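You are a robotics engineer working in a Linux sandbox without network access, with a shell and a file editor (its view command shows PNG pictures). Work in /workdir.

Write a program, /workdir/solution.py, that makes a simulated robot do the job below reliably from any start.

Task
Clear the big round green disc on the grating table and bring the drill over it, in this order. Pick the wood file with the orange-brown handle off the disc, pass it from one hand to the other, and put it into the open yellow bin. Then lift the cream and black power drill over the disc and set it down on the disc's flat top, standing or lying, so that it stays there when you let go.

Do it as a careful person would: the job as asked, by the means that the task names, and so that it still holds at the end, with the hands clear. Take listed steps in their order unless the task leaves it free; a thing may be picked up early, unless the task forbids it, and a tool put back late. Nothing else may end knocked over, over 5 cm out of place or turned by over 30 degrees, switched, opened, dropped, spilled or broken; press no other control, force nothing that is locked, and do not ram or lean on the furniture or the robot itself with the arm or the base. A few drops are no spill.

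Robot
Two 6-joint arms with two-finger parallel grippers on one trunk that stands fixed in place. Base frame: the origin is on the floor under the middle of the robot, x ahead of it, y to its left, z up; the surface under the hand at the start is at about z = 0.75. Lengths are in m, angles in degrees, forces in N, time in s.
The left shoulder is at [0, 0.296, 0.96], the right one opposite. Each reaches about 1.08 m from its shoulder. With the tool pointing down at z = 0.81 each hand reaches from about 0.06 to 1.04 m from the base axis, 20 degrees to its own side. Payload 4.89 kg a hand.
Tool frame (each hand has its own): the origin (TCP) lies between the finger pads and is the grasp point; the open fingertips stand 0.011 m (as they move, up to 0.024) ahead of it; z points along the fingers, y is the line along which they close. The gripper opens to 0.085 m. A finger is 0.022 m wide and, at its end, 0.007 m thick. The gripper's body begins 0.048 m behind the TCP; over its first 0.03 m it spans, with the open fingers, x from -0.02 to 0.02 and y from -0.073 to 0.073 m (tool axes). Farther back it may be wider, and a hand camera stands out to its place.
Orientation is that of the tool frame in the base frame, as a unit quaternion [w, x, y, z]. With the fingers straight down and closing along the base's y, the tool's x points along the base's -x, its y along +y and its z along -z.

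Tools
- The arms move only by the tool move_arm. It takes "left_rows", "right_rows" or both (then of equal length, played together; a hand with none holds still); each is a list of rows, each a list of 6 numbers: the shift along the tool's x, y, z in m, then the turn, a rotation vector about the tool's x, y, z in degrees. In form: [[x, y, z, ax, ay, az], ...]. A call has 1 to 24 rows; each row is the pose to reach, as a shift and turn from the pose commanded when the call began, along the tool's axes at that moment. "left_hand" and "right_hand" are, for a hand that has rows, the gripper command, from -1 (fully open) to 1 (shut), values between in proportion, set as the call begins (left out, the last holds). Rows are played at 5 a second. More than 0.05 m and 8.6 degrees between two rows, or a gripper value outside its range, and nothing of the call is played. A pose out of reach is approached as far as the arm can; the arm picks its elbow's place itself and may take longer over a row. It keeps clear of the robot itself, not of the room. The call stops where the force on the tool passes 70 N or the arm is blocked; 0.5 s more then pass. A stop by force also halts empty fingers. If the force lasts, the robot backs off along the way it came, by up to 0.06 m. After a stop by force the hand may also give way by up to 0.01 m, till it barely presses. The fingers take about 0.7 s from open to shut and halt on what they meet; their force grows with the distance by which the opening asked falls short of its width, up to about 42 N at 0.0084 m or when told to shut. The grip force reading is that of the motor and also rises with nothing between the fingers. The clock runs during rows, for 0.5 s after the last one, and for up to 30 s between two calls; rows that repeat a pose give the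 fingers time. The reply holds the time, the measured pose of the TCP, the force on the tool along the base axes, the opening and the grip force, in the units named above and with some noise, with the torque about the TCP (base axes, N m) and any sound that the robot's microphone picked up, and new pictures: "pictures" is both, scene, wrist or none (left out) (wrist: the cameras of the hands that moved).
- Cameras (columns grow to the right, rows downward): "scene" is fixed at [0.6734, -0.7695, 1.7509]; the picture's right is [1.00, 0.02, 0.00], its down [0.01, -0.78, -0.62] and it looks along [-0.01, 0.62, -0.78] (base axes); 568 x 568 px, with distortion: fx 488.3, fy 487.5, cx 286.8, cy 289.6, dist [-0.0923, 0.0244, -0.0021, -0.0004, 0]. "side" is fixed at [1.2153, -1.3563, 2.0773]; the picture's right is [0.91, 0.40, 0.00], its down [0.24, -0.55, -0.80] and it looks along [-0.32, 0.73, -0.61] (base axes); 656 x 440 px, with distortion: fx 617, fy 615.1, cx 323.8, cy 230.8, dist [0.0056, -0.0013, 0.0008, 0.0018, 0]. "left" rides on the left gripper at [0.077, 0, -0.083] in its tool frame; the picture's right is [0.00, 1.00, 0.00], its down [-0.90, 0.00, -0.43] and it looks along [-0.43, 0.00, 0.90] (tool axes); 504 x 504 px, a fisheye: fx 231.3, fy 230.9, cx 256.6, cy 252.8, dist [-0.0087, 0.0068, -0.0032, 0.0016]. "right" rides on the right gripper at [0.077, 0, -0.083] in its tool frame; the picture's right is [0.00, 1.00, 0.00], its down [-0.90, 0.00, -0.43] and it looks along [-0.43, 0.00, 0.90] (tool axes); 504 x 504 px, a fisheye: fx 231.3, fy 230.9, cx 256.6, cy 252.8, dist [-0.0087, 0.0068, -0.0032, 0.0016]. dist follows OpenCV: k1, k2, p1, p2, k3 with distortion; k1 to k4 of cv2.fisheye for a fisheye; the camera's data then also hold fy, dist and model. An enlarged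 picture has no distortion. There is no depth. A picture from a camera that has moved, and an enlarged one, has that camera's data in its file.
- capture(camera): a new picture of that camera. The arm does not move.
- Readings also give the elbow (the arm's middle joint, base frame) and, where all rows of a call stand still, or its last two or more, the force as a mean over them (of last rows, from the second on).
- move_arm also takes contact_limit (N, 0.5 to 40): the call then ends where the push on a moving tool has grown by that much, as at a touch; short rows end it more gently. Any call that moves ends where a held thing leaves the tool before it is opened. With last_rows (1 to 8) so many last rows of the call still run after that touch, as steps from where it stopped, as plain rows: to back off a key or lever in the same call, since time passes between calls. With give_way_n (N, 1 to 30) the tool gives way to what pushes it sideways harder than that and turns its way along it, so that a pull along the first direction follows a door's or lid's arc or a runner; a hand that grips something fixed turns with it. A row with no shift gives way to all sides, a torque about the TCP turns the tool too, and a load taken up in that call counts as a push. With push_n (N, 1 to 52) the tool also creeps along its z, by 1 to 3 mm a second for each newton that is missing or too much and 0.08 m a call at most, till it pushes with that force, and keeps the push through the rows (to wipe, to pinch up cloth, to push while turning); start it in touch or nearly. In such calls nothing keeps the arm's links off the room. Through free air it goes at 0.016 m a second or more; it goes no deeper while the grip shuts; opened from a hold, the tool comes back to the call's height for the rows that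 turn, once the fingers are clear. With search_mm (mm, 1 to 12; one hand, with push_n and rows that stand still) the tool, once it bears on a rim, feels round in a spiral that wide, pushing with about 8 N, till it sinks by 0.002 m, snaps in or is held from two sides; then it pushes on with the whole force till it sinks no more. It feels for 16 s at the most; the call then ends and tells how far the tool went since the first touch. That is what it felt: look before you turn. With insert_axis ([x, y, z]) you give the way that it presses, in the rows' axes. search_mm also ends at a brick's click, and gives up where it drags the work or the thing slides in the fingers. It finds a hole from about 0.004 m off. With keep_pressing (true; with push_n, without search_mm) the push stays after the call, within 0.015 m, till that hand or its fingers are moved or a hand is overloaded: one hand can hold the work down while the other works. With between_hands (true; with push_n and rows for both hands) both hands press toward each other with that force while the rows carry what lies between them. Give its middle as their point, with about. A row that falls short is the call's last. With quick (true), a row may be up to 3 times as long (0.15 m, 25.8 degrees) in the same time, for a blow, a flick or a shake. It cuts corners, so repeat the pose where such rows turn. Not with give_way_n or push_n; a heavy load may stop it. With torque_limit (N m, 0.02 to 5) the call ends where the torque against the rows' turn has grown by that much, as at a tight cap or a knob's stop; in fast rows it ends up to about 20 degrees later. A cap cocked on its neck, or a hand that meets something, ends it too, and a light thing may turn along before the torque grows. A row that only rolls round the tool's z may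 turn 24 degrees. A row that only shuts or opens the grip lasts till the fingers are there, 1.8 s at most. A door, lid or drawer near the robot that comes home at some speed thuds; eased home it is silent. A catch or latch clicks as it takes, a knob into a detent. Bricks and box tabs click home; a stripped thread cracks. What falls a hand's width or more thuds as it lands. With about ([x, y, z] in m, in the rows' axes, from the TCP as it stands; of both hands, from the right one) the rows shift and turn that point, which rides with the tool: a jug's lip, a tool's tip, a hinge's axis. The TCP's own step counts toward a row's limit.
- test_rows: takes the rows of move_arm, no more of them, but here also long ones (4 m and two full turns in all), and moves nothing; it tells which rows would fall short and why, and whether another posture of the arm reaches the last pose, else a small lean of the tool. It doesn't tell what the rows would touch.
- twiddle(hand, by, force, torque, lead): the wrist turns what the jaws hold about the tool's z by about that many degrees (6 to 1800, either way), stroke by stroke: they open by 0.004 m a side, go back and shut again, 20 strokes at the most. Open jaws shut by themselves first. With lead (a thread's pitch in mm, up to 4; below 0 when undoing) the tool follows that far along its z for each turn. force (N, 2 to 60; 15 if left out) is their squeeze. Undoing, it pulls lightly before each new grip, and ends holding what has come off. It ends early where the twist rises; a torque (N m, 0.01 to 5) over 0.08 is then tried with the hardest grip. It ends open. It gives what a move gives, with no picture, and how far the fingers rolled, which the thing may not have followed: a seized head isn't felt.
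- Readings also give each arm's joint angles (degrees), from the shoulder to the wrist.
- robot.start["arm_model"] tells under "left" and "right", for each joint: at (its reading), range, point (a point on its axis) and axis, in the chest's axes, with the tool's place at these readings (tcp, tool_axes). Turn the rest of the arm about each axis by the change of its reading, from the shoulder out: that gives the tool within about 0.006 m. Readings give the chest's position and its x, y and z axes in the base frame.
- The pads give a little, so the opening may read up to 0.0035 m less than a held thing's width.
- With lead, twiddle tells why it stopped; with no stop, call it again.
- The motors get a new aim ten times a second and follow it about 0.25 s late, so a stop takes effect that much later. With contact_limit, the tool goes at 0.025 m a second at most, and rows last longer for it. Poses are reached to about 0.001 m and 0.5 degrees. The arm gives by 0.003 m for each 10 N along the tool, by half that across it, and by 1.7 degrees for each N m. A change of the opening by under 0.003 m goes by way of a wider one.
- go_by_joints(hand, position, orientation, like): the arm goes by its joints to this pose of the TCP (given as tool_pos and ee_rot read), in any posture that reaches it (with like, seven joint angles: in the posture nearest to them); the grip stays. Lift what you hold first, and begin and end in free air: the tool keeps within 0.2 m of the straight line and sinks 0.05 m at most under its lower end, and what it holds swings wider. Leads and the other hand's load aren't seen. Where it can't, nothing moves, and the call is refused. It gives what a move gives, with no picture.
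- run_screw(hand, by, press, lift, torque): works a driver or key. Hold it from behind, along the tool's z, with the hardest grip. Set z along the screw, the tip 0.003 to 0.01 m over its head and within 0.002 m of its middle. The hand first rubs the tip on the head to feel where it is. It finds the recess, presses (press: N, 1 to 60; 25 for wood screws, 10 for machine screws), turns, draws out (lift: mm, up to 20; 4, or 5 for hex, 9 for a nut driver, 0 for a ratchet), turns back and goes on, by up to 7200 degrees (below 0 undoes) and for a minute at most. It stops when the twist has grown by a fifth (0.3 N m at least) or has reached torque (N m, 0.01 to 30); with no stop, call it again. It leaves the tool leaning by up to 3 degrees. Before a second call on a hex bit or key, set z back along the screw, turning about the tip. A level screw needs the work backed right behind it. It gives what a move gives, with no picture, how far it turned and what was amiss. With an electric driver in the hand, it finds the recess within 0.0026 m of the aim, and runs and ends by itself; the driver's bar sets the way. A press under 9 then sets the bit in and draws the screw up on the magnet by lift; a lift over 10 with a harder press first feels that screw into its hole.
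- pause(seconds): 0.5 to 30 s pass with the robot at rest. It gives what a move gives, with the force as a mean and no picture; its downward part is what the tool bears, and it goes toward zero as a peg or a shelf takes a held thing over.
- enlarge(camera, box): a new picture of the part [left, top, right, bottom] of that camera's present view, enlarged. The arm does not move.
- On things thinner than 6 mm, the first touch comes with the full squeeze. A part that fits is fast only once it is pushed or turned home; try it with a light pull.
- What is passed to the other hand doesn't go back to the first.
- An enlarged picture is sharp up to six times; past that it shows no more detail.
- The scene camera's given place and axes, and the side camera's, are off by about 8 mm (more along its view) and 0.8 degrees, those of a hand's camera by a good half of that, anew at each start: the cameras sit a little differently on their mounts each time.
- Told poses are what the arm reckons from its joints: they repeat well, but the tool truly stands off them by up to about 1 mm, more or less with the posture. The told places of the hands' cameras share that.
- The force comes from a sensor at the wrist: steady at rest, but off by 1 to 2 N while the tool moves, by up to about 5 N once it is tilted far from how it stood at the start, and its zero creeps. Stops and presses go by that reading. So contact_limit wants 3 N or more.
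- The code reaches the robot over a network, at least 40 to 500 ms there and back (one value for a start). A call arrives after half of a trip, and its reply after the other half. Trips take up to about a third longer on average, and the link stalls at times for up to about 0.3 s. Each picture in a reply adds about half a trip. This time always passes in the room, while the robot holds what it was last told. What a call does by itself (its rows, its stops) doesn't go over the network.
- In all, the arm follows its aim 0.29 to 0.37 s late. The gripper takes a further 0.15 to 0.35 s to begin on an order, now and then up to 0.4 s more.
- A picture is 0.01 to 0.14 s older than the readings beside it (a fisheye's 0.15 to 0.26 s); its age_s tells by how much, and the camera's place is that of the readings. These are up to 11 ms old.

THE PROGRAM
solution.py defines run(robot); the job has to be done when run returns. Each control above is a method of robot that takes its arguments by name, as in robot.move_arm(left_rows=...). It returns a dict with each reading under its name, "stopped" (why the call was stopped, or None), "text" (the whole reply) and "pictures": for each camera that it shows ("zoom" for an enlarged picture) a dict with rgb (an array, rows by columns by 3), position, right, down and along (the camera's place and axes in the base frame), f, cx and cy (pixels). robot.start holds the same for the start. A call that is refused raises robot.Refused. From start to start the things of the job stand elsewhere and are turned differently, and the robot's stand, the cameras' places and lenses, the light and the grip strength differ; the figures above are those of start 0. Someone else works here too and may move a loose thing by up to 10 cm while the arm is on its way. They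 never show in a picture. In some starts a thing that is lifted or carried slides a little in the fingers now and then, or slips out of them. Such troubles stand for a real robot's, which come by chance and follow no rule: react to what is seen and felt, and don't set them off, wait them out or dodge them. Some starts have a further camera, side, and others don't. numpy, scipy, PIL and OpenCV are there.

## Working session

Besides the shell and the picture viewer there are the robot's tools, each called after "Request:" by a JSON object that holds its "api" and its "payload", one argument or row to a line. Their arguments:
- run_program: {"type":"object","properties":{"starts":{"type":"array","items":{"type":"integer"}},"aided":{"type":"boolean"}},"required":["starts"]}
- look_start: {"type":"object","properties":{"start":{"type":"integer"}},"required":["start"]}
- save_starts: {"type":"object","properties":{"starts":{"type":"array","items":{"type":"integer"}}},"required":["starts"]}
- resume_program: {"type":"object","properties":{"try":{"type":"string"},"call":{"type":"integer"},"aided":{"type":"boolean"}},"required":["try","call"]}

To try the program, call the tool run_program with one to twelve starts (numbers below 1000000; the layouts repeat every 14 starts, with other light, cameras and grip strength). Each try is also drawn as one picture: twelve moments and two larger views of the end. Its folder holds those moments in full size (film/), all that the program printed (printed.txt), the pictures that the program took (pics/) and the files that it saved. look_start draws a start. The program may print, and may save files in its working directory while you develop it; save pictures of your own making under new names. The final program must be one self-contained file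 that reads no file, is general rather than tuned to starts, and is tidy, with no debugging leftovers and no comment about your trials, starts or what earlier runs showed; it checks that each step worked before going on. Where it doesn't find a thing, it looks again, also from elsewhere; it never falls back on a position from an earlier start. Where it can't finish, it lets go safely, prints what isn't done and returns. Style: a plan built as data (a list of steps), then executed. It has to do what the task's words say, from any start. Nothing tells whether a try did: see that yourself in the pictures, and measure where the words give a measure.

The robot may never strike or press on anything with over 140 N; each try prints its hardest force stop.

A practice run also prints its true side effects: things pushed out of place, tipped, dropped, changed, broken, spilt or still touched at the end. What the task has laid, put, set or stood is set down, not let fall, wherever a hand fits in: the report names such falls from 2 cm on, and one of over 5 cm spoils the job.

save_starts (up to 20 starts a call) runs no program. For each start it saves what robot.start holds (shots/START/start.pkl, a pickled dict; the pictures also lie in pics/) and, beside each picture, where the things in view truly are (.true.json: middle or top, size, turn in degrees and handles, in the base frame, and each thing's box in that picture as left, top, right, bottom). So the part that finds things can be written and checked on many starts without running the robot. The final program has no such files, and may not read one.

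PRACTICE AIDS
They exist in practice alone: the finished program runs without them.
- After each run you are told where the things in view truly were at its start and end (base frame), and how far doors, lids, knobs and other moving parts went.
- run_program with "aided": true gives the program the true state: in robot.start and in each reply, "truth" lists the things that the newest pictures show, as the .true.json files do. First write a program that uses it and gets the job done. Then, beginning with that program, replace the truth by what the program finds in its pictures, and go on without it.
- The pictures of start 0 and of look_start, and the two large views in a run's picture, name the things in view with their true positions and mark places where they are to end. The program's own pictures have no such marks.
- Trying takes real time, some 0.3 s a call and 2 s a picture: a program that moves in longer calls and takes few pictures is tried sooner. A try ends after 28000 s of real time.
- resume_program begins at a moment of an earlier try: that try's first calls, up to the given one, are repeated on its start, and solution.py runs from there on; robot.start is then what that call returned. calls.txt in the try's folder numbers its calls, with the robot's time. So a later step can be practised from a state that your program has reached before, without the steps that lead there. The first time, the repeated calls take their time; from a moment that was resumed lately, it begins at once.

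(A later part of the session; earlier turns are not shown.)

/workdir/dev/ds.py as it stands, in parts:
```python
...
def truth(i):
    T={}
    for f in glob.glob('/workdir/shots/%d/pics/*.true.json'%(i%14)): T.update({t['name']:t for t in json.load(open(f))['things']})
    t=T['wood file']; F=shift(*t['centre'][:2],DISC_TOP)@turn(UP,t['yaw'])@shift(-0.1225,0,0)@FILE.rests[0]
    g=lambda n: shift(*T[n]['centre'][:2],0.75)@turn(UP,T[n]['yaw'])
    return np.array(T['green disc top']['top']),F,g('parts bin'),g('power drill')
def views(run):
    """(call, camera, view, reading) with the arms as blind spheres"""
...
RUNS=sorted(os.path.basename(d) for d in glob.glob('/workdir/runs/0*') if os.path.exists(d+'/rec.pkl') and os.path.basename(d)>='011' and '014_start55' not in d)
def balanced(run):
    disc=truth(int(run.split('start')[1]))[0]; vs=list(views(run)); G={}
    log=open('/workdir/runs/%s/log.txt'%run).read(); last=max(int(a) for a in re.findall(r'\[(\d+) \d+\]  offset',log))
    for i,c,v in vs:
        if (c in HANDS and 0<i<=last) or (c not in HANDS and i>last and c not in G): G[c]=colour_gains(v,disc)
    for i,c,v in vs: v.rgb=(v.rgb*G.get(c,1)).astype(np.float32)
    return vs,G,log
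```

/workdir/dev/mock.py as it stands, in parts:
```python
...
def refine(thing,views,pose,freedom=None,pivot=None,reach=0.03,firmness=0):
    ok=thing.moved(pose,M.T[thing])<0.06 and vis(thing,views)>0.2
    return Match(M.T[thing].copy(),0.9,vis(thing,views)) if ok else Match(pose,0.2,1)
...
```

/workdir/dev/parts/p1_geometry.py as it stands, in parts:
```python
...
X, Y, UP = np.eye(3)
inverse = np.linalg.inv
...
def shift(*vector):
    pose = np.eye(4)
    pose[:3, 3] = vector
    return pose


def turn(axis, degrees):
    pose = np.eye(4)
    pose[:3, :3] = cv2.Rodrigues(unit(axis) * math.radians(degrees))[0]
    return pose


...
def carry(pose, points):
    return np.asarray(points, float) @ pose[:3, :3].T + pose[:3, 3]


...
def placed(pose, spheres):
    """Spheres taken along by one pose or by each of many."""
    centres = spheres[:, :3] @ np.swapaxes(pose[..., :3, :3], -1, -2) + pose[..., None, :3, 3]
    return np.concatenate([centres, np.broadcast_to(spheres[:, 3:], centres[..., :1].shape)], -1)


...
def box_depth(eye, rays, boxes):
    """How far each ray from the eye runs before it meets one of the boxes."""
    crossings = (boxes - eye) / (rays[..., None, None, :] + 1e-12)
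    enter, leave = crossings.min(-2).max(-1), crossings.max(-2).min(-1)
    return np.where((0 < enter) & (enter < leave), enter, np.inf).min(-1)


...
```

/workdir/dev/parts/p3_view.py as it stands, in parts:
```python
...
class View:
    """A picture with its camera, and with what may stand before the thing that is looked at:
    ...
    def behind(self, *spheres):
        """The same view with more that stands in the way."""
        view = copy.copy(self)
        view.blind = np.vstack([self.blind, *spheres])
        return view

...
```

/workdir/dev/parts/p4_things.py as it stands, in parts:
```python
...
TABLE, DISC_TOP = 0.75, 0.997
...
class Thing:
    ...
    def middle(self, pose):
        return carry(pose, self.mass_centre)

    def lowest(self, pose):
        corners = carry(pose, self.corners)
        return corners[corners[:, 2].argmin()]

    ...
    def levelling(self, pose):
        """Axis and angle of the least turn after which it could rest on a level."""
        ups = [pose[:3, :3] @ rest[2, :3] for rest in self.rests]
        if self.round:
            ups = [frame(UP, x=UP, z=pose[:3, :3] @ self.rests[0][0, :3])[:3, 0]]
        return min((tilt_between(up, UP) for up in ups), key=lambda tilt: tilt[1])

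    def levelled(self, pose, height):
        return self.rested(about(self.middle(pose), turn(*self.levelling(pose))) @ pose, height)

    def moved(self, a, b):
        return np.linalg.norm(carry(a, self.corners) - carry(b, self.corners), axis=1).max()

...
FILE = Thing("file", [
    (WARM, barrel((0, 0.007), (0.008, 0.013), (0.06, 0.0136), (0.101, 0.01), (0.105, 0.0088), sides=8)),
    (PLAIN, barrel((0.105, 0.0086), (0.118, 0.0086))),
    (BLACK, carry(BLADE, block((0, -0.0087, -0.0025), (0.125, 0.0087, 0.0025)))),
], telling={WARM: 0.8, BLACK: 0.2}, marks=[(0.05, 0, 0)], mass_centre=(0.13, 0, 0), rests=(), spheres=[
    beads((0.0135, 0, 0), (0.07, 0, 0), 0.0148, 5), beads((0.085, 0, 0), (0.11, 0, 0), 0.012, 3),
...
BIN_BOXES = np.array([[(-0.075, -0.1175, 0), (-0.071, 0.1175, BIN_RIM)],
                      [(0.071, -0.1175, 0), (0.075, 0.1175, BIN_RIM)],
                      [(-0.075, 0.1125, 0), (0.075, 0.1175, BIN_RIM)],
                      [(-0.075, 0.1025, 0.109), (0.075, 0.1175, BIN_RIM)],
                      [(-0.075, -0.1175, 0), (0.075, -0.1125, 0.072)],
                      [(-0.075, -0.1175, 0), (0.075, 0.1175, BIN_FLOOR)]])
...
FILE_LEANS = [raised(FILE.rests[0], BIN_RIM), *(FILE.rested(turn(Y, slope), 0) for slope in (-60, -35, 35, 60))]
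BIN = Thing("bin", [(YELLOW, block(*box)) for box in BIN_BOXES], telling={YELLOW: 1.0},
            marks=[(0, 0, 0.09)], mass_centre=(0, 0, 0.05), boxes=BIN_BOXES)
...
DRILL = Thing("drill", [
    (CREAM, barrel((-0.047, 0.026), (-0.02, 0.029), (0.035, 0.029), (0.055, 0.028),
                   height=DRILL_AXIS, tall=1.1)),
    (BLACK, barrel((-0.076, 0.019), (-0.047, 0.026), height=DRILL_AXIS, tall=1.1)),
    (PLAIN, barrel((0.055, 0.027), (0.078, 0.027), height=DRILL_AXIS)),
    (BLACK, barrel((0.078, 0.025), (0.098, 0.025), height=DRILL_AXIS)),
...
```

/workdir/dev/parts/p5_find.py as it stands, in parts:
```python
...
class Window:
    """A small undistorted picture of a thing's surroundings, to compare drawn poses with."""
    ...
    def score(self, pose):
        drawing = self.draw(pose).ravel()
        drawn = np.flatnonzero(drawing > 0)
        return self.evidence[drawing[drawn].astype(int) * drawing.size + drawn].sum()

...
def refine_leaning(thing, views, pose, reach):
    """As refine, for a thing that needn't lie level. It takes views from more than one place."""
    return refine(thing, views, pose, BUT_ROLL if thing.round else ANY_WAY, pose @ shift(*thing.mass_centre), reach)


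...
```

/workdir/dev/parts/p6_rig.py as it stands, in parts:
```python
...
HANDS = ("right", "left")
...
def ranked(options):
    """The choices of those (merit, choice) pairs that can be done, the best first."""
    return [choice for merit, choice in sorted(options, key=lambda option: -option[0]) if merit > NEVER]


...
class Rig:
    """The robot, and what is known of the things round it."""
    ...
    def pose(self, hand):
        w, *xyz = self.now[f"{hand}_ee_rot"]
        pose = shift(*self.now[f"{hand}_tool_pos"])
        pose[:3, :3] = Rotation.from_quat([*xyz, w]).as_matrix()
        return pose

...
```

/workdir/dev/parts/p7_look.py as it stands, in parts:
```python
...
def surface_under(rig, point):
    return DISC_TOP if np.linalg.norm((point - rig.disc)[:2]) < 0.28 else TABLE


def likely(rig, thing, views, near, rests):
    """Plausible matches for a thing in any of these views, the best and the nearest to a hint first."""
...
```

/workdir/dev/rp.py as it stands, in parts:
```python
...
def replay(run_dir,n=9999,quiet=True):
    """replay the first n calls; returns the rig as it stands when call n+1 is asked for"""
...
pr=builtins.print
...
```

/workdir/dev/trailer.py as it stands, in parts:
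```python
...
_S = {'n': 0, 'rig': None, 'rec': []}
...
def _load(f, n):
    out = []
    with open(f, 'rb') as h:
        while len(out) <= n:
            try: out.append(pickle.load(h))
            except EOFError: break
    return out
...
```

View /workdir/dev/m1.png

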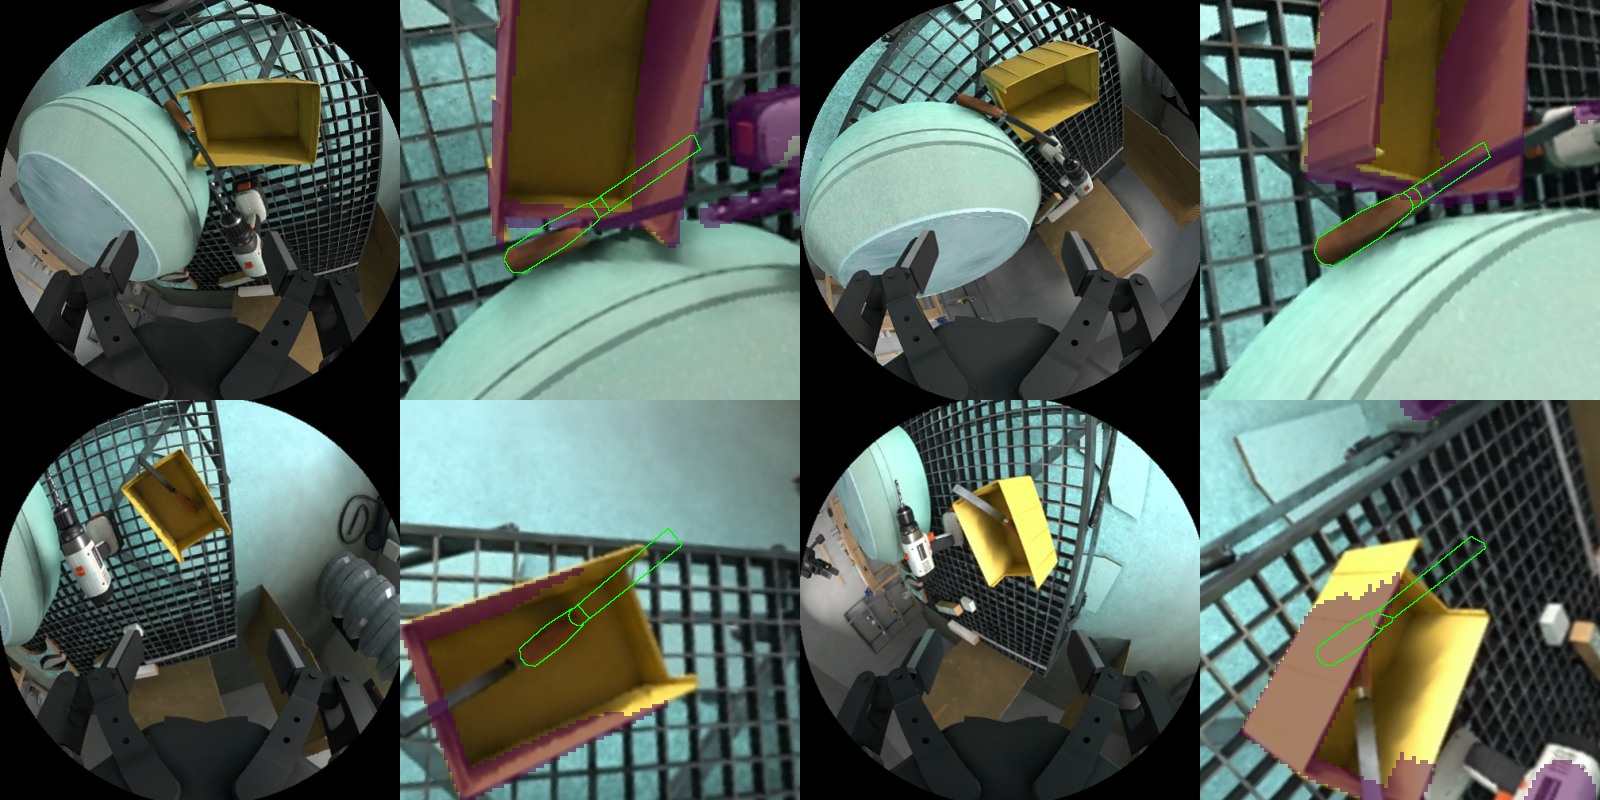

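```bash
cd /workdir; cat > dev/t41.py <<'E'
# collect recorded two-view cases of the fallen file
exec(open('/workdir/dev/ds.py').read())
cases=[]
for run in RUNS+['014_start55']:
    log=open('/workdir/runs/%s/log.txt'%run).read()
    if 'file slipped' not in log: continue
    try: vs,G,log=balanced(run)
    except Exception as e: pr(run,'ERR',e); continue
    recs=_load('/workdir/runs/%s/rec.pkl'%run,9999)
    disc,_,B,D=truth(int(run.split('start')[1]))
    lines=log.split('\n'); slipped=False
    for k,l in enumerate(lines):
        if 'file slipped' in l: slipped=True
        if 'STEP' in l and 'find the' not in l: slipped=False
        if slipped and 'two sides' in l:
            n=int(l[1:].split()[0]); hv=[(i,c,v) for i,c,v in vs if i<=n and c in HANDS][-2:]
            T={}
            for r in recs[:n+8]:
                for t in r[2].get('truth') or (): T[t['name']]=t
            t=T.get('wood file')
            if 'parts bin' in T: b=T['parts bin']; B=shift(*b['centre'][:2],0.75)@turn(UP,b['yaw'])
            if 'power drill' in T: b=T['power drill']; D=shift(*b['centre'][:2],0.75)@turn(UP,b['yaw'])
            pr(run,n,[(i,c) for i,c,v in hv],t and (t['centre'],t['yaw'],t['foot_top_z']), t and carry(inverse(B),t['centre']).round(3))
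            cases.append(dict(run=run,n=n,views=[dict(v.__dict__) for i,c,v in hv],t=t,B=B,D=D,disc=disc))
pickle.dump(cases,open('/workdir/dev/fall.pkl','wb'))
E
python3 dev/t41.py
```

```text
012_start31 58 [(56, 'left'), (58, 'left')] None None
012_start31 63 [(61, 'left'), (63, 'left')] None None
012_start31 67 [(65, 'left'), (67, 'left')] None None
012_start31 71 [(69, 'left'), (71, 'left')] None None
012_start31 78 [(76, 'left'), (78, 'right')] None None
012_start31 87 [(85, 'left'), (87, 'right')] None None
012_start31 96 [(93, 'right'), (96, 'left')] None None
012_start31 106 [(104, 'left'), (106, 'left')] None None
012_start31 113 [(110, 'left'), (113, 'left')] None None
012_start31 120 [(118, 'left'), (120, 'left')] None None
012_start31 129 [(127, 'left'), (129, 'right')] None None
012_start31 138 [(136, 'left'), (138, 'right')] None None
012_start31 152 [(150, 'left'), (152, 'left')] None None
012_start31 167 [(163, 'left'), (167, 'left')] None None
012_start31 171 [(169, 'left'), (171, 'left')] None None
012_start31 176 [(174, 'right'), (176, 'left')] None None
012_start31 182 [(180, 'left'), (182, 'right')] None None
012_start31 186 [(184, 'left'), (186, 'right')] None None
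012_start31 200 [(198, 'left'), (200, 'left')] None None
012_start31 207 [(202, 'left'), (207, 'right')] None None
012_start31 213 [(209, 'left'), (213, 'left')] None None
012_start31 218 [(216, 'left'), (218, 'left')] None None
012_start31 232 [(230, 'left'), (232, 'right')] None None
012_start31 241 [(239, 'left'), (241, 'right')] None None
012_start31 250 [(247, 'right'), (250, 'left')] None None
012_start31 258 [(256, 'left'), (258, 'left')] None None
012_start31 262 [(260, 'right'), (262, 'left')] None None
012_start31 266 [(264, 'left'), (266, 'left')] None None
012_start31 271 [(269, 'left'), (271, 'right')] None None
012_start31 279 [(277, 'left'), (279, 'left')] None None
012_start31 286 [(284, 'left'), (286, 'right')] None None
012_start31 295 [(293, 'left'), (295, 'right')] None None
012_start31 303 [(301, 'right'), (303, 'left')] None None
012_start31 316 [(314, 'left'), (316, 'left')] None None
012_start31 320 [(318, 'left'), (320, 'left')] None None
012_start31 328 [(326, 'left'), (328, 'left')] None None
012_start31 339 [(337, 'left'), (339, 'right')] None None
012_start31 348 [(346, 'left'), (348, 'right')] None None
012_start31 356 [(354, 'right'), (356, 'left')] None None
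012_start31 364 [(362, 'left'), (364, 'left')] None None
012_start31 368 [(366, 'right'), (368, 'right')] None None
012_start34 45 [(43, 'right'), (45, 'right')] None None
014_start42 65 [(63, 'left'), (65, 'right')] ([0.719, 0.043, 0.762], 74.0, [0.735, 0.788]) [ 0.19  -0.13   0.012]
014_start42 74 [(71, 'left'), (74, 'right')] ([0.719, 0.043, 0.762], 74.0, [0.735, 0.788]) [ 0.19  -0.13   0.012]
014_start45 66 [(64, 'left'), (66, 'left')] ([0.81, 0.23, 0.828], -118.0, [0.745, 0.91]) [-0.027  0.048  0.078]
014_start45 74 [(72, 'left'), (74, 'left')] ([0.81, 0.23, 0.828], -118.0, [0.745, 0.91]) [-0.027  0.048  0.078]
014_start45 78 [(76, 'left'), (78, 'left')] ([0.81, 0.23, 0.828], -118.0, [0.745, 0.91]) [-0.027  0.048  0.078]
014_start46 65 [(63, 'left'), (65, 'left')] ([0.619, -0.07, 0.762], -177.0, [0.736, 0.787]) [-0.027  0.323  0.012]
014_start49 65 [(63, 'left'), (65, 'left')] ([0.759, 0.218, 0.759], -1.0, [0.727, 0.791]) [0.114 0.146 0.009]
014_start53 65 [(63, 'left'), (65, 'left')] ([0.571, 0.311, 0.833], -110.0, [0.748, 0.917]) [-0.019  0.079  0.083]
017_start66 54 [(52, 'right'), (54, 'right')] ([0.614, -0.538, 1.011], -156.0, [0.993, 1.029]) [0.468 0.567 0.261]
017_start66 88 [(85, 'left'), (88, 'right')] ([0.537, 0.17, 0.817], -77.0, [0.749, 0.886]) [0.003 0.027 0.067]
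018_start70 81 [(79, 'left'), (81, 'left')] ([0.526, 0.114, 0.811], 23.0, [0.743, 0.879]) [-0.015 -0.146  0.061]
018_start72 72 [(69, 'left'), (72, 'right')] ([0.589, 0.078, 0.79], 172.0, [0.732, 0.848]) [ 0.016 -0.004  0.04 ]
018_start73 71 [(69, 'left'), (71, 'right')] ([0.801, 0.264, 0.832], -146.0, [0.745, 0.918]) [0.008 0.043 0.082]
018_start73 79 [(77, 'left'), (79, 'left')] ([0.801, 0.264, 0.832], -146.0, [0.745, 0.918]) [0.008 0.043 0.082]
018_start75 91 [(89, 'left'), (91, 'left')] ([0.729, 0.014, 0.832], 28.0, [0.741, 0.923]) [ 0.024 -0.117  0.082]
018_start77 69 [(67, 'left'), (69, 'left')] ([0.419, 0.094, 0.757], 164.0, [0.725, 0.79]) [ 0.392 -0.087  0.007]
018_start77 91 [(89, 'left'), (91, 'left')] ([0.652, 0.4, 0.794], 175.0, [0.75, 0.838]) [ 0.01  -0.038  0.044]
018_start80 70 [(68, 'left'), (70, 'right')] ([0.522, 0.181, 0.766], -69.0, [0.742, 0.79]) [0.002 0.002 0.016]
018_start82 70 [(68, 'left'), (70, 'right')] ([0.698, 0.108, 0.762], 48.0, [0.736, 0.787]) [ 0.111 -0.051  0.012]
018_start82 88 [(85, 'right'), (88, 'left')] ([0.707, 0.071, 0.765], 37.0, [0.744, 0.785]) [ 0.143 -0.072  0.015]
018_start82 120 [(118, 'left'), (120, 'left')] ([0.679, 0.054, 0.765], 37.0, [0.743, 0.787]) [ 0.134 -0.104  0.015]
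018_start83 72 [(70, 'left'), (72, 'left')] ([0.796, 0.378, 0.764], 122.0, [0.734, 0.794]) [ 0.004 -0.001  0.014]
```

```bash
cd /workdir; cat > dev/t42.py <<'E'
exec(open('/workdir/dev/rp.py').read())
import time
cases=[c for c in pickle.load(open('/workdir/dev/fall.pkl','rb')) if c['t']]
class FakeRig:
    distances=Rig.distances
def mk(c):
    rig=FakeRig(); rig.disc=c['disc']; rig.lying={BIN:c['B'],DRILL:c['D']}; rig.missing=set(); vs=[]
    for d in c['views']:
        v=View.__new__(View); v.__dict__.update(d); v.bin_pose=c['B']; v=v.behind(placed(c['D'],DRILL.spheres+(0,0,0,0.003))); vs.append(v)
    return rig,vs
def err(c,pose):
    t=c['t']; yaw=math.degrees(math.atan2(pose[1,0],pose[0,0]))
    return '%3.0fmm %4.0fdeg'%(1000*np.linalg.norm(carry(pose,(0.1225,0,-0.003))-t['centre']),(yaw-t['yaw']+180)%360-180)
def unrest(rig,poses):
    spheres=placed(poses,FILE.spheres); points=spheres[...,:3]
    gaps=np.min([points[...,2]-TABLE,*rig.distances(points,ignore=FILE)],0)-spheres[...,3]
    along=FILE.spheres[:,0]-FILE.mass_centre[0]
    local=inverse(rig.lying[BIN])@poses
    walls=BIN_BOXES[:-1]-[(0,0,0.1),(0,0,0.012)]
    through=box_depth((local@(0.025,0,0,1))[...,None,None,:3],local[...,:3,0],walls)<0.19
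    return np.maximum.reduce([-gaps.min(-1),gaps[...,along<0.02].min(-1),gaps[...,along>-0.02].min(-1),0.03*through])
def sweep_file(rig,views,pose):
    mark=np.array(FILE.marks[0]); eye=views[0].position; ray=carry(pose,mark)-eye
    turns=np.array([turn(UP,yaw)@turn(Y,slope)@shift(*-mark) for yaw,slope in product(range(0,360,10),range(-70,71,10))])
    poses=np.concatenate([shift(*eye+ray*(h-eye[2])/ray[2])@turns for h in np.arange(TABLE+0.016,DISC_TOP+0.02,0.01)])
    poses=poses[unrest(rig,poses)<0.015]
    ws=[]
    for v in views:
        v=copy.copy(v); v.bin_pose=None; ws.append(Window(v,FILE,pose,0.2,260))
    r=ranked((sum(w.score(p) for w in ws),p) for p in poses); out=[]
    for p in r:
        if all(FILE.moved(p,q)>0.06 for q in out): out.append(p)
        if len(out)==6: break
    return out,len(poses)
def evid(views,pose): return [Window(v,FILE,pose,0.02,300).score(pose) for v in views]
if __name__=='__main__':
  for c in cases:
    rig,vs=mk(c); t0=time.time()
    ms=likely(rig,FILE,vs[:1],np.array(c['t']['centre']),FILE.rests+FILE_LEANS)
    if not ms: pr(c['run'],c['n'],'no match'); continue
    ps,n=sweep_file(rig,vs,ms[0].pose); res=[]
    for p in ps:
        res.append(('S',refine_leaning(FILE,vs,p,0.03)))
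    for m in ms[:3]:
        res.append(('L',refine(FILE,vs,FILE.levelled(m.pose,surface_under(rig,FILE.middle(m.pose))))))
        res.append(('R',refine_leaning(FILE,vs,m.pose,0.06)))
    res=sorted([(sum(evid(vs,m.pose)),k,m) for k,m in res],key=lambda r:-r[0])
    pr(c['run'],c['n'],n,'%.1fs'%(time.time()-t0), carry(inverse(c['B']),c['t']['centre']).round(2))
    last=None;k=0
    for e,kind,m in res:
        if last is not None and FILE.moved(m.pose,last)<0.02 and kind!='L': continue
        last=m.pose;k+=1
        if k>3: break
        pr('    ',kind,'%5.0f a%.2f s%.2f u%2.0f'%(e,m.agreement,m.shown,1000*unrest(rig,m.pose)),err(c,m.pose))
E
python3 dev/t42.py
```

```text
[0 0]  likely file 1 [('0.70/1.00', [1.182, -0.145, 0.888], -80), ('0.71/0.90', [1.165, 0.014, 0.888], 94), ('0.69/1.00', [1.223, -0.113, 0.826], -60)]
014_start42 65 309 4.6s [ 0.19 -0.13  0.01]
     S   696 a0.70 s1.00 u26 618mm   18deg
     S   695 a0.71 s1.00 u12 641mm   16deg
     S   689 a0.71 s1.00 u23 654mm   -4deg
[0 0]  likely file 1 [('0.76/0.88', [0.712, 0.068, 0.831], 80), ('0.81/0.75', [0.722, 0.051, 0.763], 72), ('0.72/1.00', [1.145, -0.136, 0.888], -85)]
014_start42 74 1669 4.4s [ 0.19 -0.13  0.01]
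     R  1085 a0.78 s0.96 u 9   4mm   -3deg
     L  1074 a0.78 s0.95 u 3   4mm   -2deg
     L  1074 a0.78 s0.96 u 3   4mm   -2deg
[0 0]  likely file 1 [('0.76/1.00', [0.8, 0.241, 0.866], -140), ('0.72/0.99', [0.809, 0.218, 0.831], -115), ('0.71/1.00', [0.816, 0.308, 0.866], 113)]
014_start45 66 1005 4.3s [-0.03  0.05  0.08]
     S  1091 a0.77 s1.00 u 5   9mm   -9deg
     S  1019 a0.76 s0.99 u30   9mm    2deg
     L   583 a0.57 s0.91 u30  78mm   18deg
[0 0]  likely file 1 [('0.77/1.00', [0.807, 0.222, 0.831], -119), ('0.71/1.00', [0.819, 0.308, 0.866], 108), ('0.72/0.89', [0.819, 0.203, 0.763], -109)]
014_start45 74 982 4.5s [-0.03  0.05  0.08]
     S   930 a0.79 s1.00 u 4   6mm   -2deg
     S   909 a0.77 s1.00 u 7  16mm   -8deg
     S   903 a0.78 s1.00 u 6   4mm   -2deg
[0 0]  likely file 1 [('0.86/0.94', [0.807, 0.22, 0.831], -118), ('0.84/1.00', [0.808, 0.247, 0.866], -133), ('0.89/0.81', [0.815, 0.189, 0.763], -108)]
014_start45 78 1244 4.7s [-0.03  0.05  0.08]
     S  1213 a0.83 s1.00 u17  14mm  -10deg
     S  1206 a0.80 s0.98 u13   9mm   -2deg
     S  1194 a0.81 s1.00 u12  11mm  -11deg
[0 0]  likely file 1 [('0.87/0.99', [0.764, -0.063, 0.763], 1), ('0.84/1.00', [0.607, -0.066, 0.763], -179), ('0.82/0.95', [0.728, -0.025, 0.831], 25)]
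014_start46 65 588 4.5s [-0.03  0.32  0.01]
     S  1240 a0.80 s1.00 u12   8mm   -1deg
     L  1224 a0.80 s1.00 u12   6mm   -2deg
     S  1149 a0.78 s1.00 u14 139mm  180deg
[0 0]  likely file 1 [('0.92/1.00', [0.769, 0.216, 0.763], -1), ('0.85/1.00', [0.707, 0.245, 0.866], 27), ('0.84/1.00', [0.744, 0.236, 0.831], 10)]
014_start49 65 533 4.2s [0.11 0.15 0.01]
     S  1702 a0.86 s1.00 u14   9mm    1deg
     L  1675 a0.86 s1.00 u 1   2mm   -0deg
     L  1674 a0.86 s1.00 u 1   2mm   -0deg
[0 0]  likely file 1 [('0.76/0.99', [0.578, 0.304, 0.831], -107), ('0.75/1.00', [0.576, 0.318, 0.866], -115), ('0.74/0.84', [0.588, 0.302, 0.763], -100)]
014_start53 65 1256 4.2s [-0.02  0.08  0.08]
     S   905 a0.71 s0.98 u30  17mm    5deg
     S   871 a0.71 s1.00 u 7  11mm    2deg
     S   769 a0.70 s1.00 u12  21mm    1deg
[0 0]  likely file 1 [('0.94/1.00', [0.607, -0.543, 1.01], -155), ('0.81/1.00', [0.621, -0.524, 1.078], -162), ('0.71/0.96', [0.749, -0.479, 1.01], 24)]
017_start66 54 72 4.0s [0.47 0.57 0.26]
     S  3627 a0.94 s1.00 u 2   5mm    1deg
     L  3597 a0.94 s1.00 u 1   4mm    1deg
     L  3595 a0.94 s1.00 u 1   4mm    1deg
[0 0]  likely file 1 [('0.83/0.94', [0.558, 0.153, 0.763], -69), ('0.78/1.00', [0.534, 0.168, 0.831], -80), ('0.73/1.00', [0.516, 0.19, 0.866], -96)]
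017_start66 88 1063 4.6s [0.   0.03 0.07]
     S  1296 a0.83 s0.99 u15   9mm   -0deg
     R  1144 a0.77 s0.96 u30  37mm    3deg
     L  1041 a0.73 s0.96 u30  60mm    8deg
[0 0]  likely file 1 [('0.85/1.00', [0.524, 0.115, 0.831], 23), ('0.87/0.96', [0.541, 0.111, 0.763], 18), ('0.86/0.92', [0.404, 0.076, 0.831], -166)]
018_start70 81 601 4.5s [-0.02 -0.15  0.06]
     S  1554 a0.87 s1.00 u 4   1mm   -2deg
     S  1271 a0.75 s1.00 u62 143mm -178deg
     R  1220 a0.73 s0.96 u30  42mm   -6deg
[0 0]  likely file 1 [('0.89/0.92', [0.59, 0.076, 0.763], 174), ('0.78/1.00', [0.587, 0.077, 0.831], 173), ('0.74/1.00', [0.573, 0.078, 0.826], 173)]
018_start72 72 1258 4.5s [ 0.02 -0.    0.04]
     R  2310 a0.90 s1.00 u 4   6mm    1deg
     S  2242 a0.88 s1.00 u 4  15mm    1deg
     S  1657 a0.72 s0.92 u 8 144mm -176deg
[0 0]  likely file 1 [('0.70/0.82', [1.165, 0.044, 0.888], 89), ('0.55/1.00', [0.811, 0.248, 0.831], -130), ('0.55/1.00', [0.808, 0.299, 0.866], -174)]
018_start73 71 420 4.1s [0.01 0.04 0.08]
     S   416 a0.66 s1.00 u39 708mm -136deg
     S   415 a0.66 s1.00 u28 693mm -135deg
     S   401 a0.65 s1.00 u 3 672mm -123deg
[0 0]  likely file 1 [('0.76/1.00', [0.794, 0.264, 0.831], -148), ('0.70/1.00', [0.878, 0.325, 0.866], 42), ('0.67/0.97', [0.79, 0.259, 0.763], -148)]
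018_start73 79 911 3.7s [0.01 0.04 0.08]
     R   502 a0.73 s0.98 u30  10mm   -4deg
     S   501 a0.74 s1.00 u13   9mm   -1deg
     S   478 a0.73 s0.98 u30   9mm   -3deg
[0 0]  likely file 1 [('0.76/0.99', [0.739, 0.008, 0.831], 20), ('0.72/0.99', [0.723, 0.022, 0.866], 45), ('0.71/1.00', [0.616, -0.007, 0.831], 174)]
018_start75 91 1287 3.8s [ 0.02 -0.12  0.08]
     R  1322 a0.78 s1.00 u 3   3mm   -5deg
     S  1069 a0.71 s0.82 u30  59mm   -7deg
     L  1047 a0.73 s0.82 u30  77mm   -8deg
[0 0]  likely file 1 [('0.79/1.00', [0.557, 0.101, 0.831], 15), ('0.78/1.00', [0.541, 0.104, 0.826], -55), ('0.78/1.00', [0.56, 0.042, 0.763], -20)]
018_start77 69 136 3.5s [ 0.39 -0.09  0.01]
     S  1828 a0.86 s0.99 u 5   8mm    0deg
     S  1666 a0.80 s1.00 u14 139mm -180deg
     R  1645 a0.78 s1.00 u 7 139mm  178deg
[0 0]  likely file 1 [('0.78/0.99', [0.641, 0.398, 0.763], 176), ('0.75/1.00', [0.64, 0.397, 0.831], 177), ('0.72/1.00', [0.748, 0.394, 0.866], 1)]
018_start77 91 722 3.5s [ 0.01 -0.04  0.04]
     R   793 a0.78 s1.00 u 4   8mm    1deg
     S   479 a0.58 s1.00 u15 117mm -173deg
     L   466 a0.60 s0.85 u30 151mm -178deg
[0 0]  likely file 1 [('0.79/1.00', [0.525, 0.174, 0.763], -71), ('0.74/1.00', [0.503, 0.186, 0.831], -82), ('0.73/1.00', [0.486, 0.216, 0.866], -94)]
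018_start80 70 1157 3.8s [0.   0.   0.02]
     R  1288 a0.80 s0.98 u 7   7mm    0deg
     L  1283 a0.79 s0.98 u 7   6mm   -0deg
     L  1281 a0.80 s0.98 u 7   6mm   -0deg
[0 0]  likely file 1 [('0.85/0.86', [0.704, 0.118, 0.763], 50), ('0.72/1.00', [0.652, 0.093, 0.866], 71), ('0.71/1.00', [0.652, 0.092, 0.866], 72)]
018_start82 70 1514 4.0s [ 0.11 -0.05  0.01]
     S   994 a0.76 s1.00 u41  12mm   -2deg
     S   993 a0.76 s1.00 u15   4mm    1deg
     S   989 a0.76 s1.00 u43  13mm   -3deg
[0 0]  likely file 1 [('0.82/1.00', [0.712, 0.078, 0.763], 38), ('0.78/0.92', [0.703, 0.059, 0.831], 32), ('0.73/1.00', [0.589, -0.017, 0.763], -143)]
018_start82 88 726 4.1s [ 0.14 -0.07  0.02]
     R  1515 a0.80 s1.00 u 4   7mm    1deg
     L  1504 a0.80 s1.00 u 1   5mm    1deg
     L  1502 a0.80 s1.00 u 1   5mm    1deg
[0 0]  likely file 1 [('0.84/1.00', [0.689, 0.06, 0.763], 37), ('0.77/1.00', [0.662, 0.06, 0.831], 47), ('0.74/1.00', [0.563, -0.032, 0.763], -145)]
018_start82 120 530 3.9s [ 0.13 -0.1   0.02]
     R  1615 a0.83 s1.00 u 7   7mm    1deg
     L  1609 a0.83 s1.00 u 1   6mm    0deg
     L  1609 a0.83 s1.00 u 1   6mm    0deg
[0 0]  likely file 1 [('0.85/1.00', [0.797, 0.383, 0.763], 121), ('0.78/1.00', [0.784, 0.376, 0.831], 130), ('0.79/0.83', [0.877, 0.249, 0.763], -59)]
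018_start83 72 1091 4.2s [ 0.   -0.    0.01]
     L  1396 a0.84 s0.99 u 7   6mm   -2deg
     L  1394 a0.84 s1.00 u 7   6mm   -1deg
     L  1154 a0.71 s0.83 u30 144mm -179deg
```

```bash
cd /workdir; cat > dev/t43.py <<'E'
__name__='x'
exec(open('/workdir/dev/t42.py').read())
L=lambda *a: None
for c in cases:
    rig,vs=mk(c); t0=time.time()
    ms=likely(rig,FILE,vs[:1],np.array(c['t']['centre']),FILE.rests+FILE_LEANS); res=[]
    for m in ms[:5]:
        res.append(('L',refine(FILE,vs,FILE.levelled(m.pose,surface_under(rig,FILE.middle(m.pose))))))
        res.append(('R',refine_leaning(FILE,vs,m.pose,0.06)))
    res=[(k,m) for k,m in res if FILE.lowest(m.pose)[2]>TABLE-0.04]
    old=max(res,key=lambda r:r[1].agreement+0.06*(r[0]=='L'))
    res=sorted([(sum(evid(vs,m.pose))*(1.06 if k=='L' else 1),k,m) for k,m in res],key=lambda r:-r[0])
    e,k,m=res[0]; rival=next((r for r in res if FILE.moved(r[2].pose,m.pose)>0.05),None)
    pr(c['run'],c['n'],'old',old[0],err(c,old[1].pose),'| new',k,'%5.0f a%.2f u%2.0f'%(e,m.agreement,1000*unrest(rig,m.pose)),err(c,m.pose),'| rival',rival and '%s %.2f u%2.0f %s'%(rival[1],rival[0]/e,1000*unrest(rig,rival[2].pose),err(c,rival[2].pose)))
E
python3 dev/t43.py
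```

```text
014_start42 65 old R 655mm -165deg | new R   674 a0.70 u34 655mm -165deg | rival R 0.90 u81 553mm   39deg
014_start42 74 old L   4mm   -2deg | new L  1139 a0.78 u 3   4mm   -2deg | rival R 0.73 u125 136mm -180deg
014_start45 66 old R   7mm   -7deg | new R  1072 a0.77 u 5   7mm   -7deg | rival R 0.86 u30  32mm   11deg
014_start45 74 old R   6mm   -0deg | new R   900 a0.78 u 6   6mm   -0deg | rival R 0.80 u30  68mm   22deg
014_start45 78 old R  21mm  -11deg | new R  1199 a0.79 u12   8mm   -2deg | rival R 0.98 u21  21mm  -11deg
014_start46 65 old L   5mm   -2deg | new L  1297 a0.80 u12   6mm   -2deg | rival L 0.94 u11 138mm  177deg
014_start49 65 old L   2mm   -0deg | new L  1776 a0.86 u 1   2mm   -0deg | rival R 0.74 u21 142mm -178deg
014_start53 65 old R  15mm    5deg | new R   905 a0.71 u30  15mm    5deg | rival R 0.75 u17  37mm   -4deg
017_start66 54 old L   4mm    1deg | new L  3813 a0.94 u 1   4mm    1deg | rival L 0.72 u 1 140mm  179deg
017_start66 88 old R   9mm   -2deg | new R  1273 a0.81 u17   9mm   -2deg | rival R 0.90 u30  37mm    3deg
018_start70 81 old R   2mm   -2deg | new R  1545 a0.87 u 3   2mm   -2deg | rival L 0.81 u30  52mm   -5deg
018_start72 72 old R   6mm    1deg | new R  2310 a0.90 u 4   6mm    1deg | rival R 0.70 u13 143mm  180deg
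018_start73 71 old L 735mm    5deg | new L   224 a0.56 u30  73mm    1deg | rival L 0.94 u30 153mm -179deg
018_start73 79 old R  98mm -168deg | new R   502 a0.73 u30  10mm   -4deg | rival R 0.72 u28  98mm -168deg
018_start75 91 old L  77mm   -9deg | new R  1322 a0.78 u 3   3mm   -5deg | rival L 0.84 u30  77mm   -9deg
018_start77 69 old L   4mm   -1deg | new L  1860 a0.82 u 1   4mm   -1deg | rival L 0.92 u 1 140mm  179deg
018_start77 91 old R   8mm    1deg | new R   793 a0.78 u 4   8mm    1deg | rival R 0.85 u33 139mm -179deg
018_start80 70 old L   6mm   -0deg | new L  1360 a0.79 u 7   6mm   -0deg | rival L 0.81 u30 144mm -177deg
018_start82 70 old L   5mm    2deg | new R   992 a0.76 u15   4mm    0deg | rival R 0.60 u48 148mm  174deg
018_start82 88 old L   5mm    1deg | new L  1594 a0.80 u 1   5mm    1deg | rival L 0.89 u 1 139mm -180deg
018_start82 120 old L   6mm    0deg | new L  1706 a0.83 u 1   6mm    0deg | rival R 0.88 u30  18mm    4deg
018_start83 72 old L   6mm   -1deg | new L  1480 a0.84 u 7   6mm   -2deg | rival L 0.83 u30 144mm -179deg
```

```bash
cd /workdir; cat > dev/t44.py <<'E'
exec(open('/workdir/dev/rp.py').read())
_f=from_two_sides
OUT=[]
def from_two_sides(rig,thing,matches):
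    r=_f(rig,thing,matches)
    if r and thing is not FILE:
        views=rig.sightings[thing]
        ev=[sum(Window(v,thing,m.pose,0.02,300).score(m.pose) for v in views)*(1.08 if thing.levelling(m.pose)[1]<0.01 else 1) for m in r]
        k=int(np.argmax(ev))
        OUT.append('%s %s n%d same=%s a%.2f/%.2f ev %.0f/%.0f moved %.0f tilt %.0f/%.0f'%(RUN,thing.name,_S['n'],k==0,r[0].agreement,r[k].agreement,ev[0],ev[k],1000*thing.moved(r[0].pose,r[k].pose),thing.levelling(r[0].pose)[1],thing.levelling(r[k].pose)[1]))
    return r
for RUN in sys.argv[1:]:
    try: replay(RUN)
    except Exception as e: OUT.append(RUN+' ERR '+repr(e)[:80])
pr('\n'.join(OUT))
E
(python3 dev/t44.py $(ls runs | grep ^017) > dev/a.txt &  python3 dev/t44.py $(ls runs | grep ^018) > dev/b.txt; wait); cat dev/a.txt dev/b.txt
```

```text
017_start56 drill n32 same=True a0.80/0.80 ev 1887/1887 moved 0 tilt 0/0
017_start56 drill n93 same=True a0.81/0.81 ev 2128/2128 moved 0 tilt 0/0
017_start57 drill n29 same=True a0.83/0.83 ev 1798/1798 moved 0 tilt 0/0
017_start57 drill n96 same=True a0.79/0.79 ev 2091/2091 moved 0 tilt 0/0
017_start58 drill n32 same=True a0.80/0.80 ev 2017/2017 moved 0 tilt 0/0
017_start58 drill n94 same=False a0.43/0.00 ev -1114/0 moved 683 tilt 0/0
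017_start58 drill n104 same=True a0.83/0.83 ev 1958/1958 moved 0 tilt 0/0
017_start60 drill n32 same=True a0.80/0.80 ev 1944/1944 moved 0 tilt 0/0
017_start60 drill n92 same=False a0.73/0.73 ev 1697/1704 moved 8 tilt 0/2
017_start61 drill n31 same=False a0.81/0.81 ev 1721/1723 moved 1 tilt 0/0
017_start61 drill n116 same=True a0.77/0.77 ev 1188/1188 moved 0 tilt 0/0
017_start64 drill n27 same=True a0.82/0.82 ev 1720/1720 moved 0 tilt 0/0
017_start64 drill n88 same=True a0.79/0.79 ev 2877/2877 moved 0 tilt 0/0
017_start65 drill n32 same=True a0.80/0.80 ev 1865/1865 moved 0 tilt 0/0
017_start65 drill n92 same=True a0.80/0.80 ev 1989/1989 moved 0 tilt 0/0
017_start66 drill n32 same=True a0.79/0.79 ev 1660/1660 moved 0 tilt 0/0
017_start66 drill n104 same=True a0.78/0.78 ev 2315/2315 moved 0 tilt 0/0
018_start70 drill n32 same=False a0.81/0.80 ev 1853/1860 moved 2 tilt 0/0
018_start72 drill n32 same=True a0.80/0.80 ev 1861/1861 moved 0 tilt 0/0
018_start73 drill n32 same=True a0.80/0.80 ev 1912/1912 moved 0 tilt 0/0
018_start75 drill n31 same=True a0.84/0.84 ev 2056/2056 moved 0 tilt 0/0
018_start77 drill n31 same=True a0.83/0.83 ev 1986/1986 moved 0 tilt 0/0
018_start80 drill n32 same=True a0.79/0.79 ev 1689/1689 moved 0 tilt 0/0
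018_start82 drill n32 same=True a0.80/0.80 ev 1934/1934 moved 0 tilt 0/0
018_start83 drill n32 same=True a0.81/0.81 ev 1986/1986 moved 0 tilt 0/0
```

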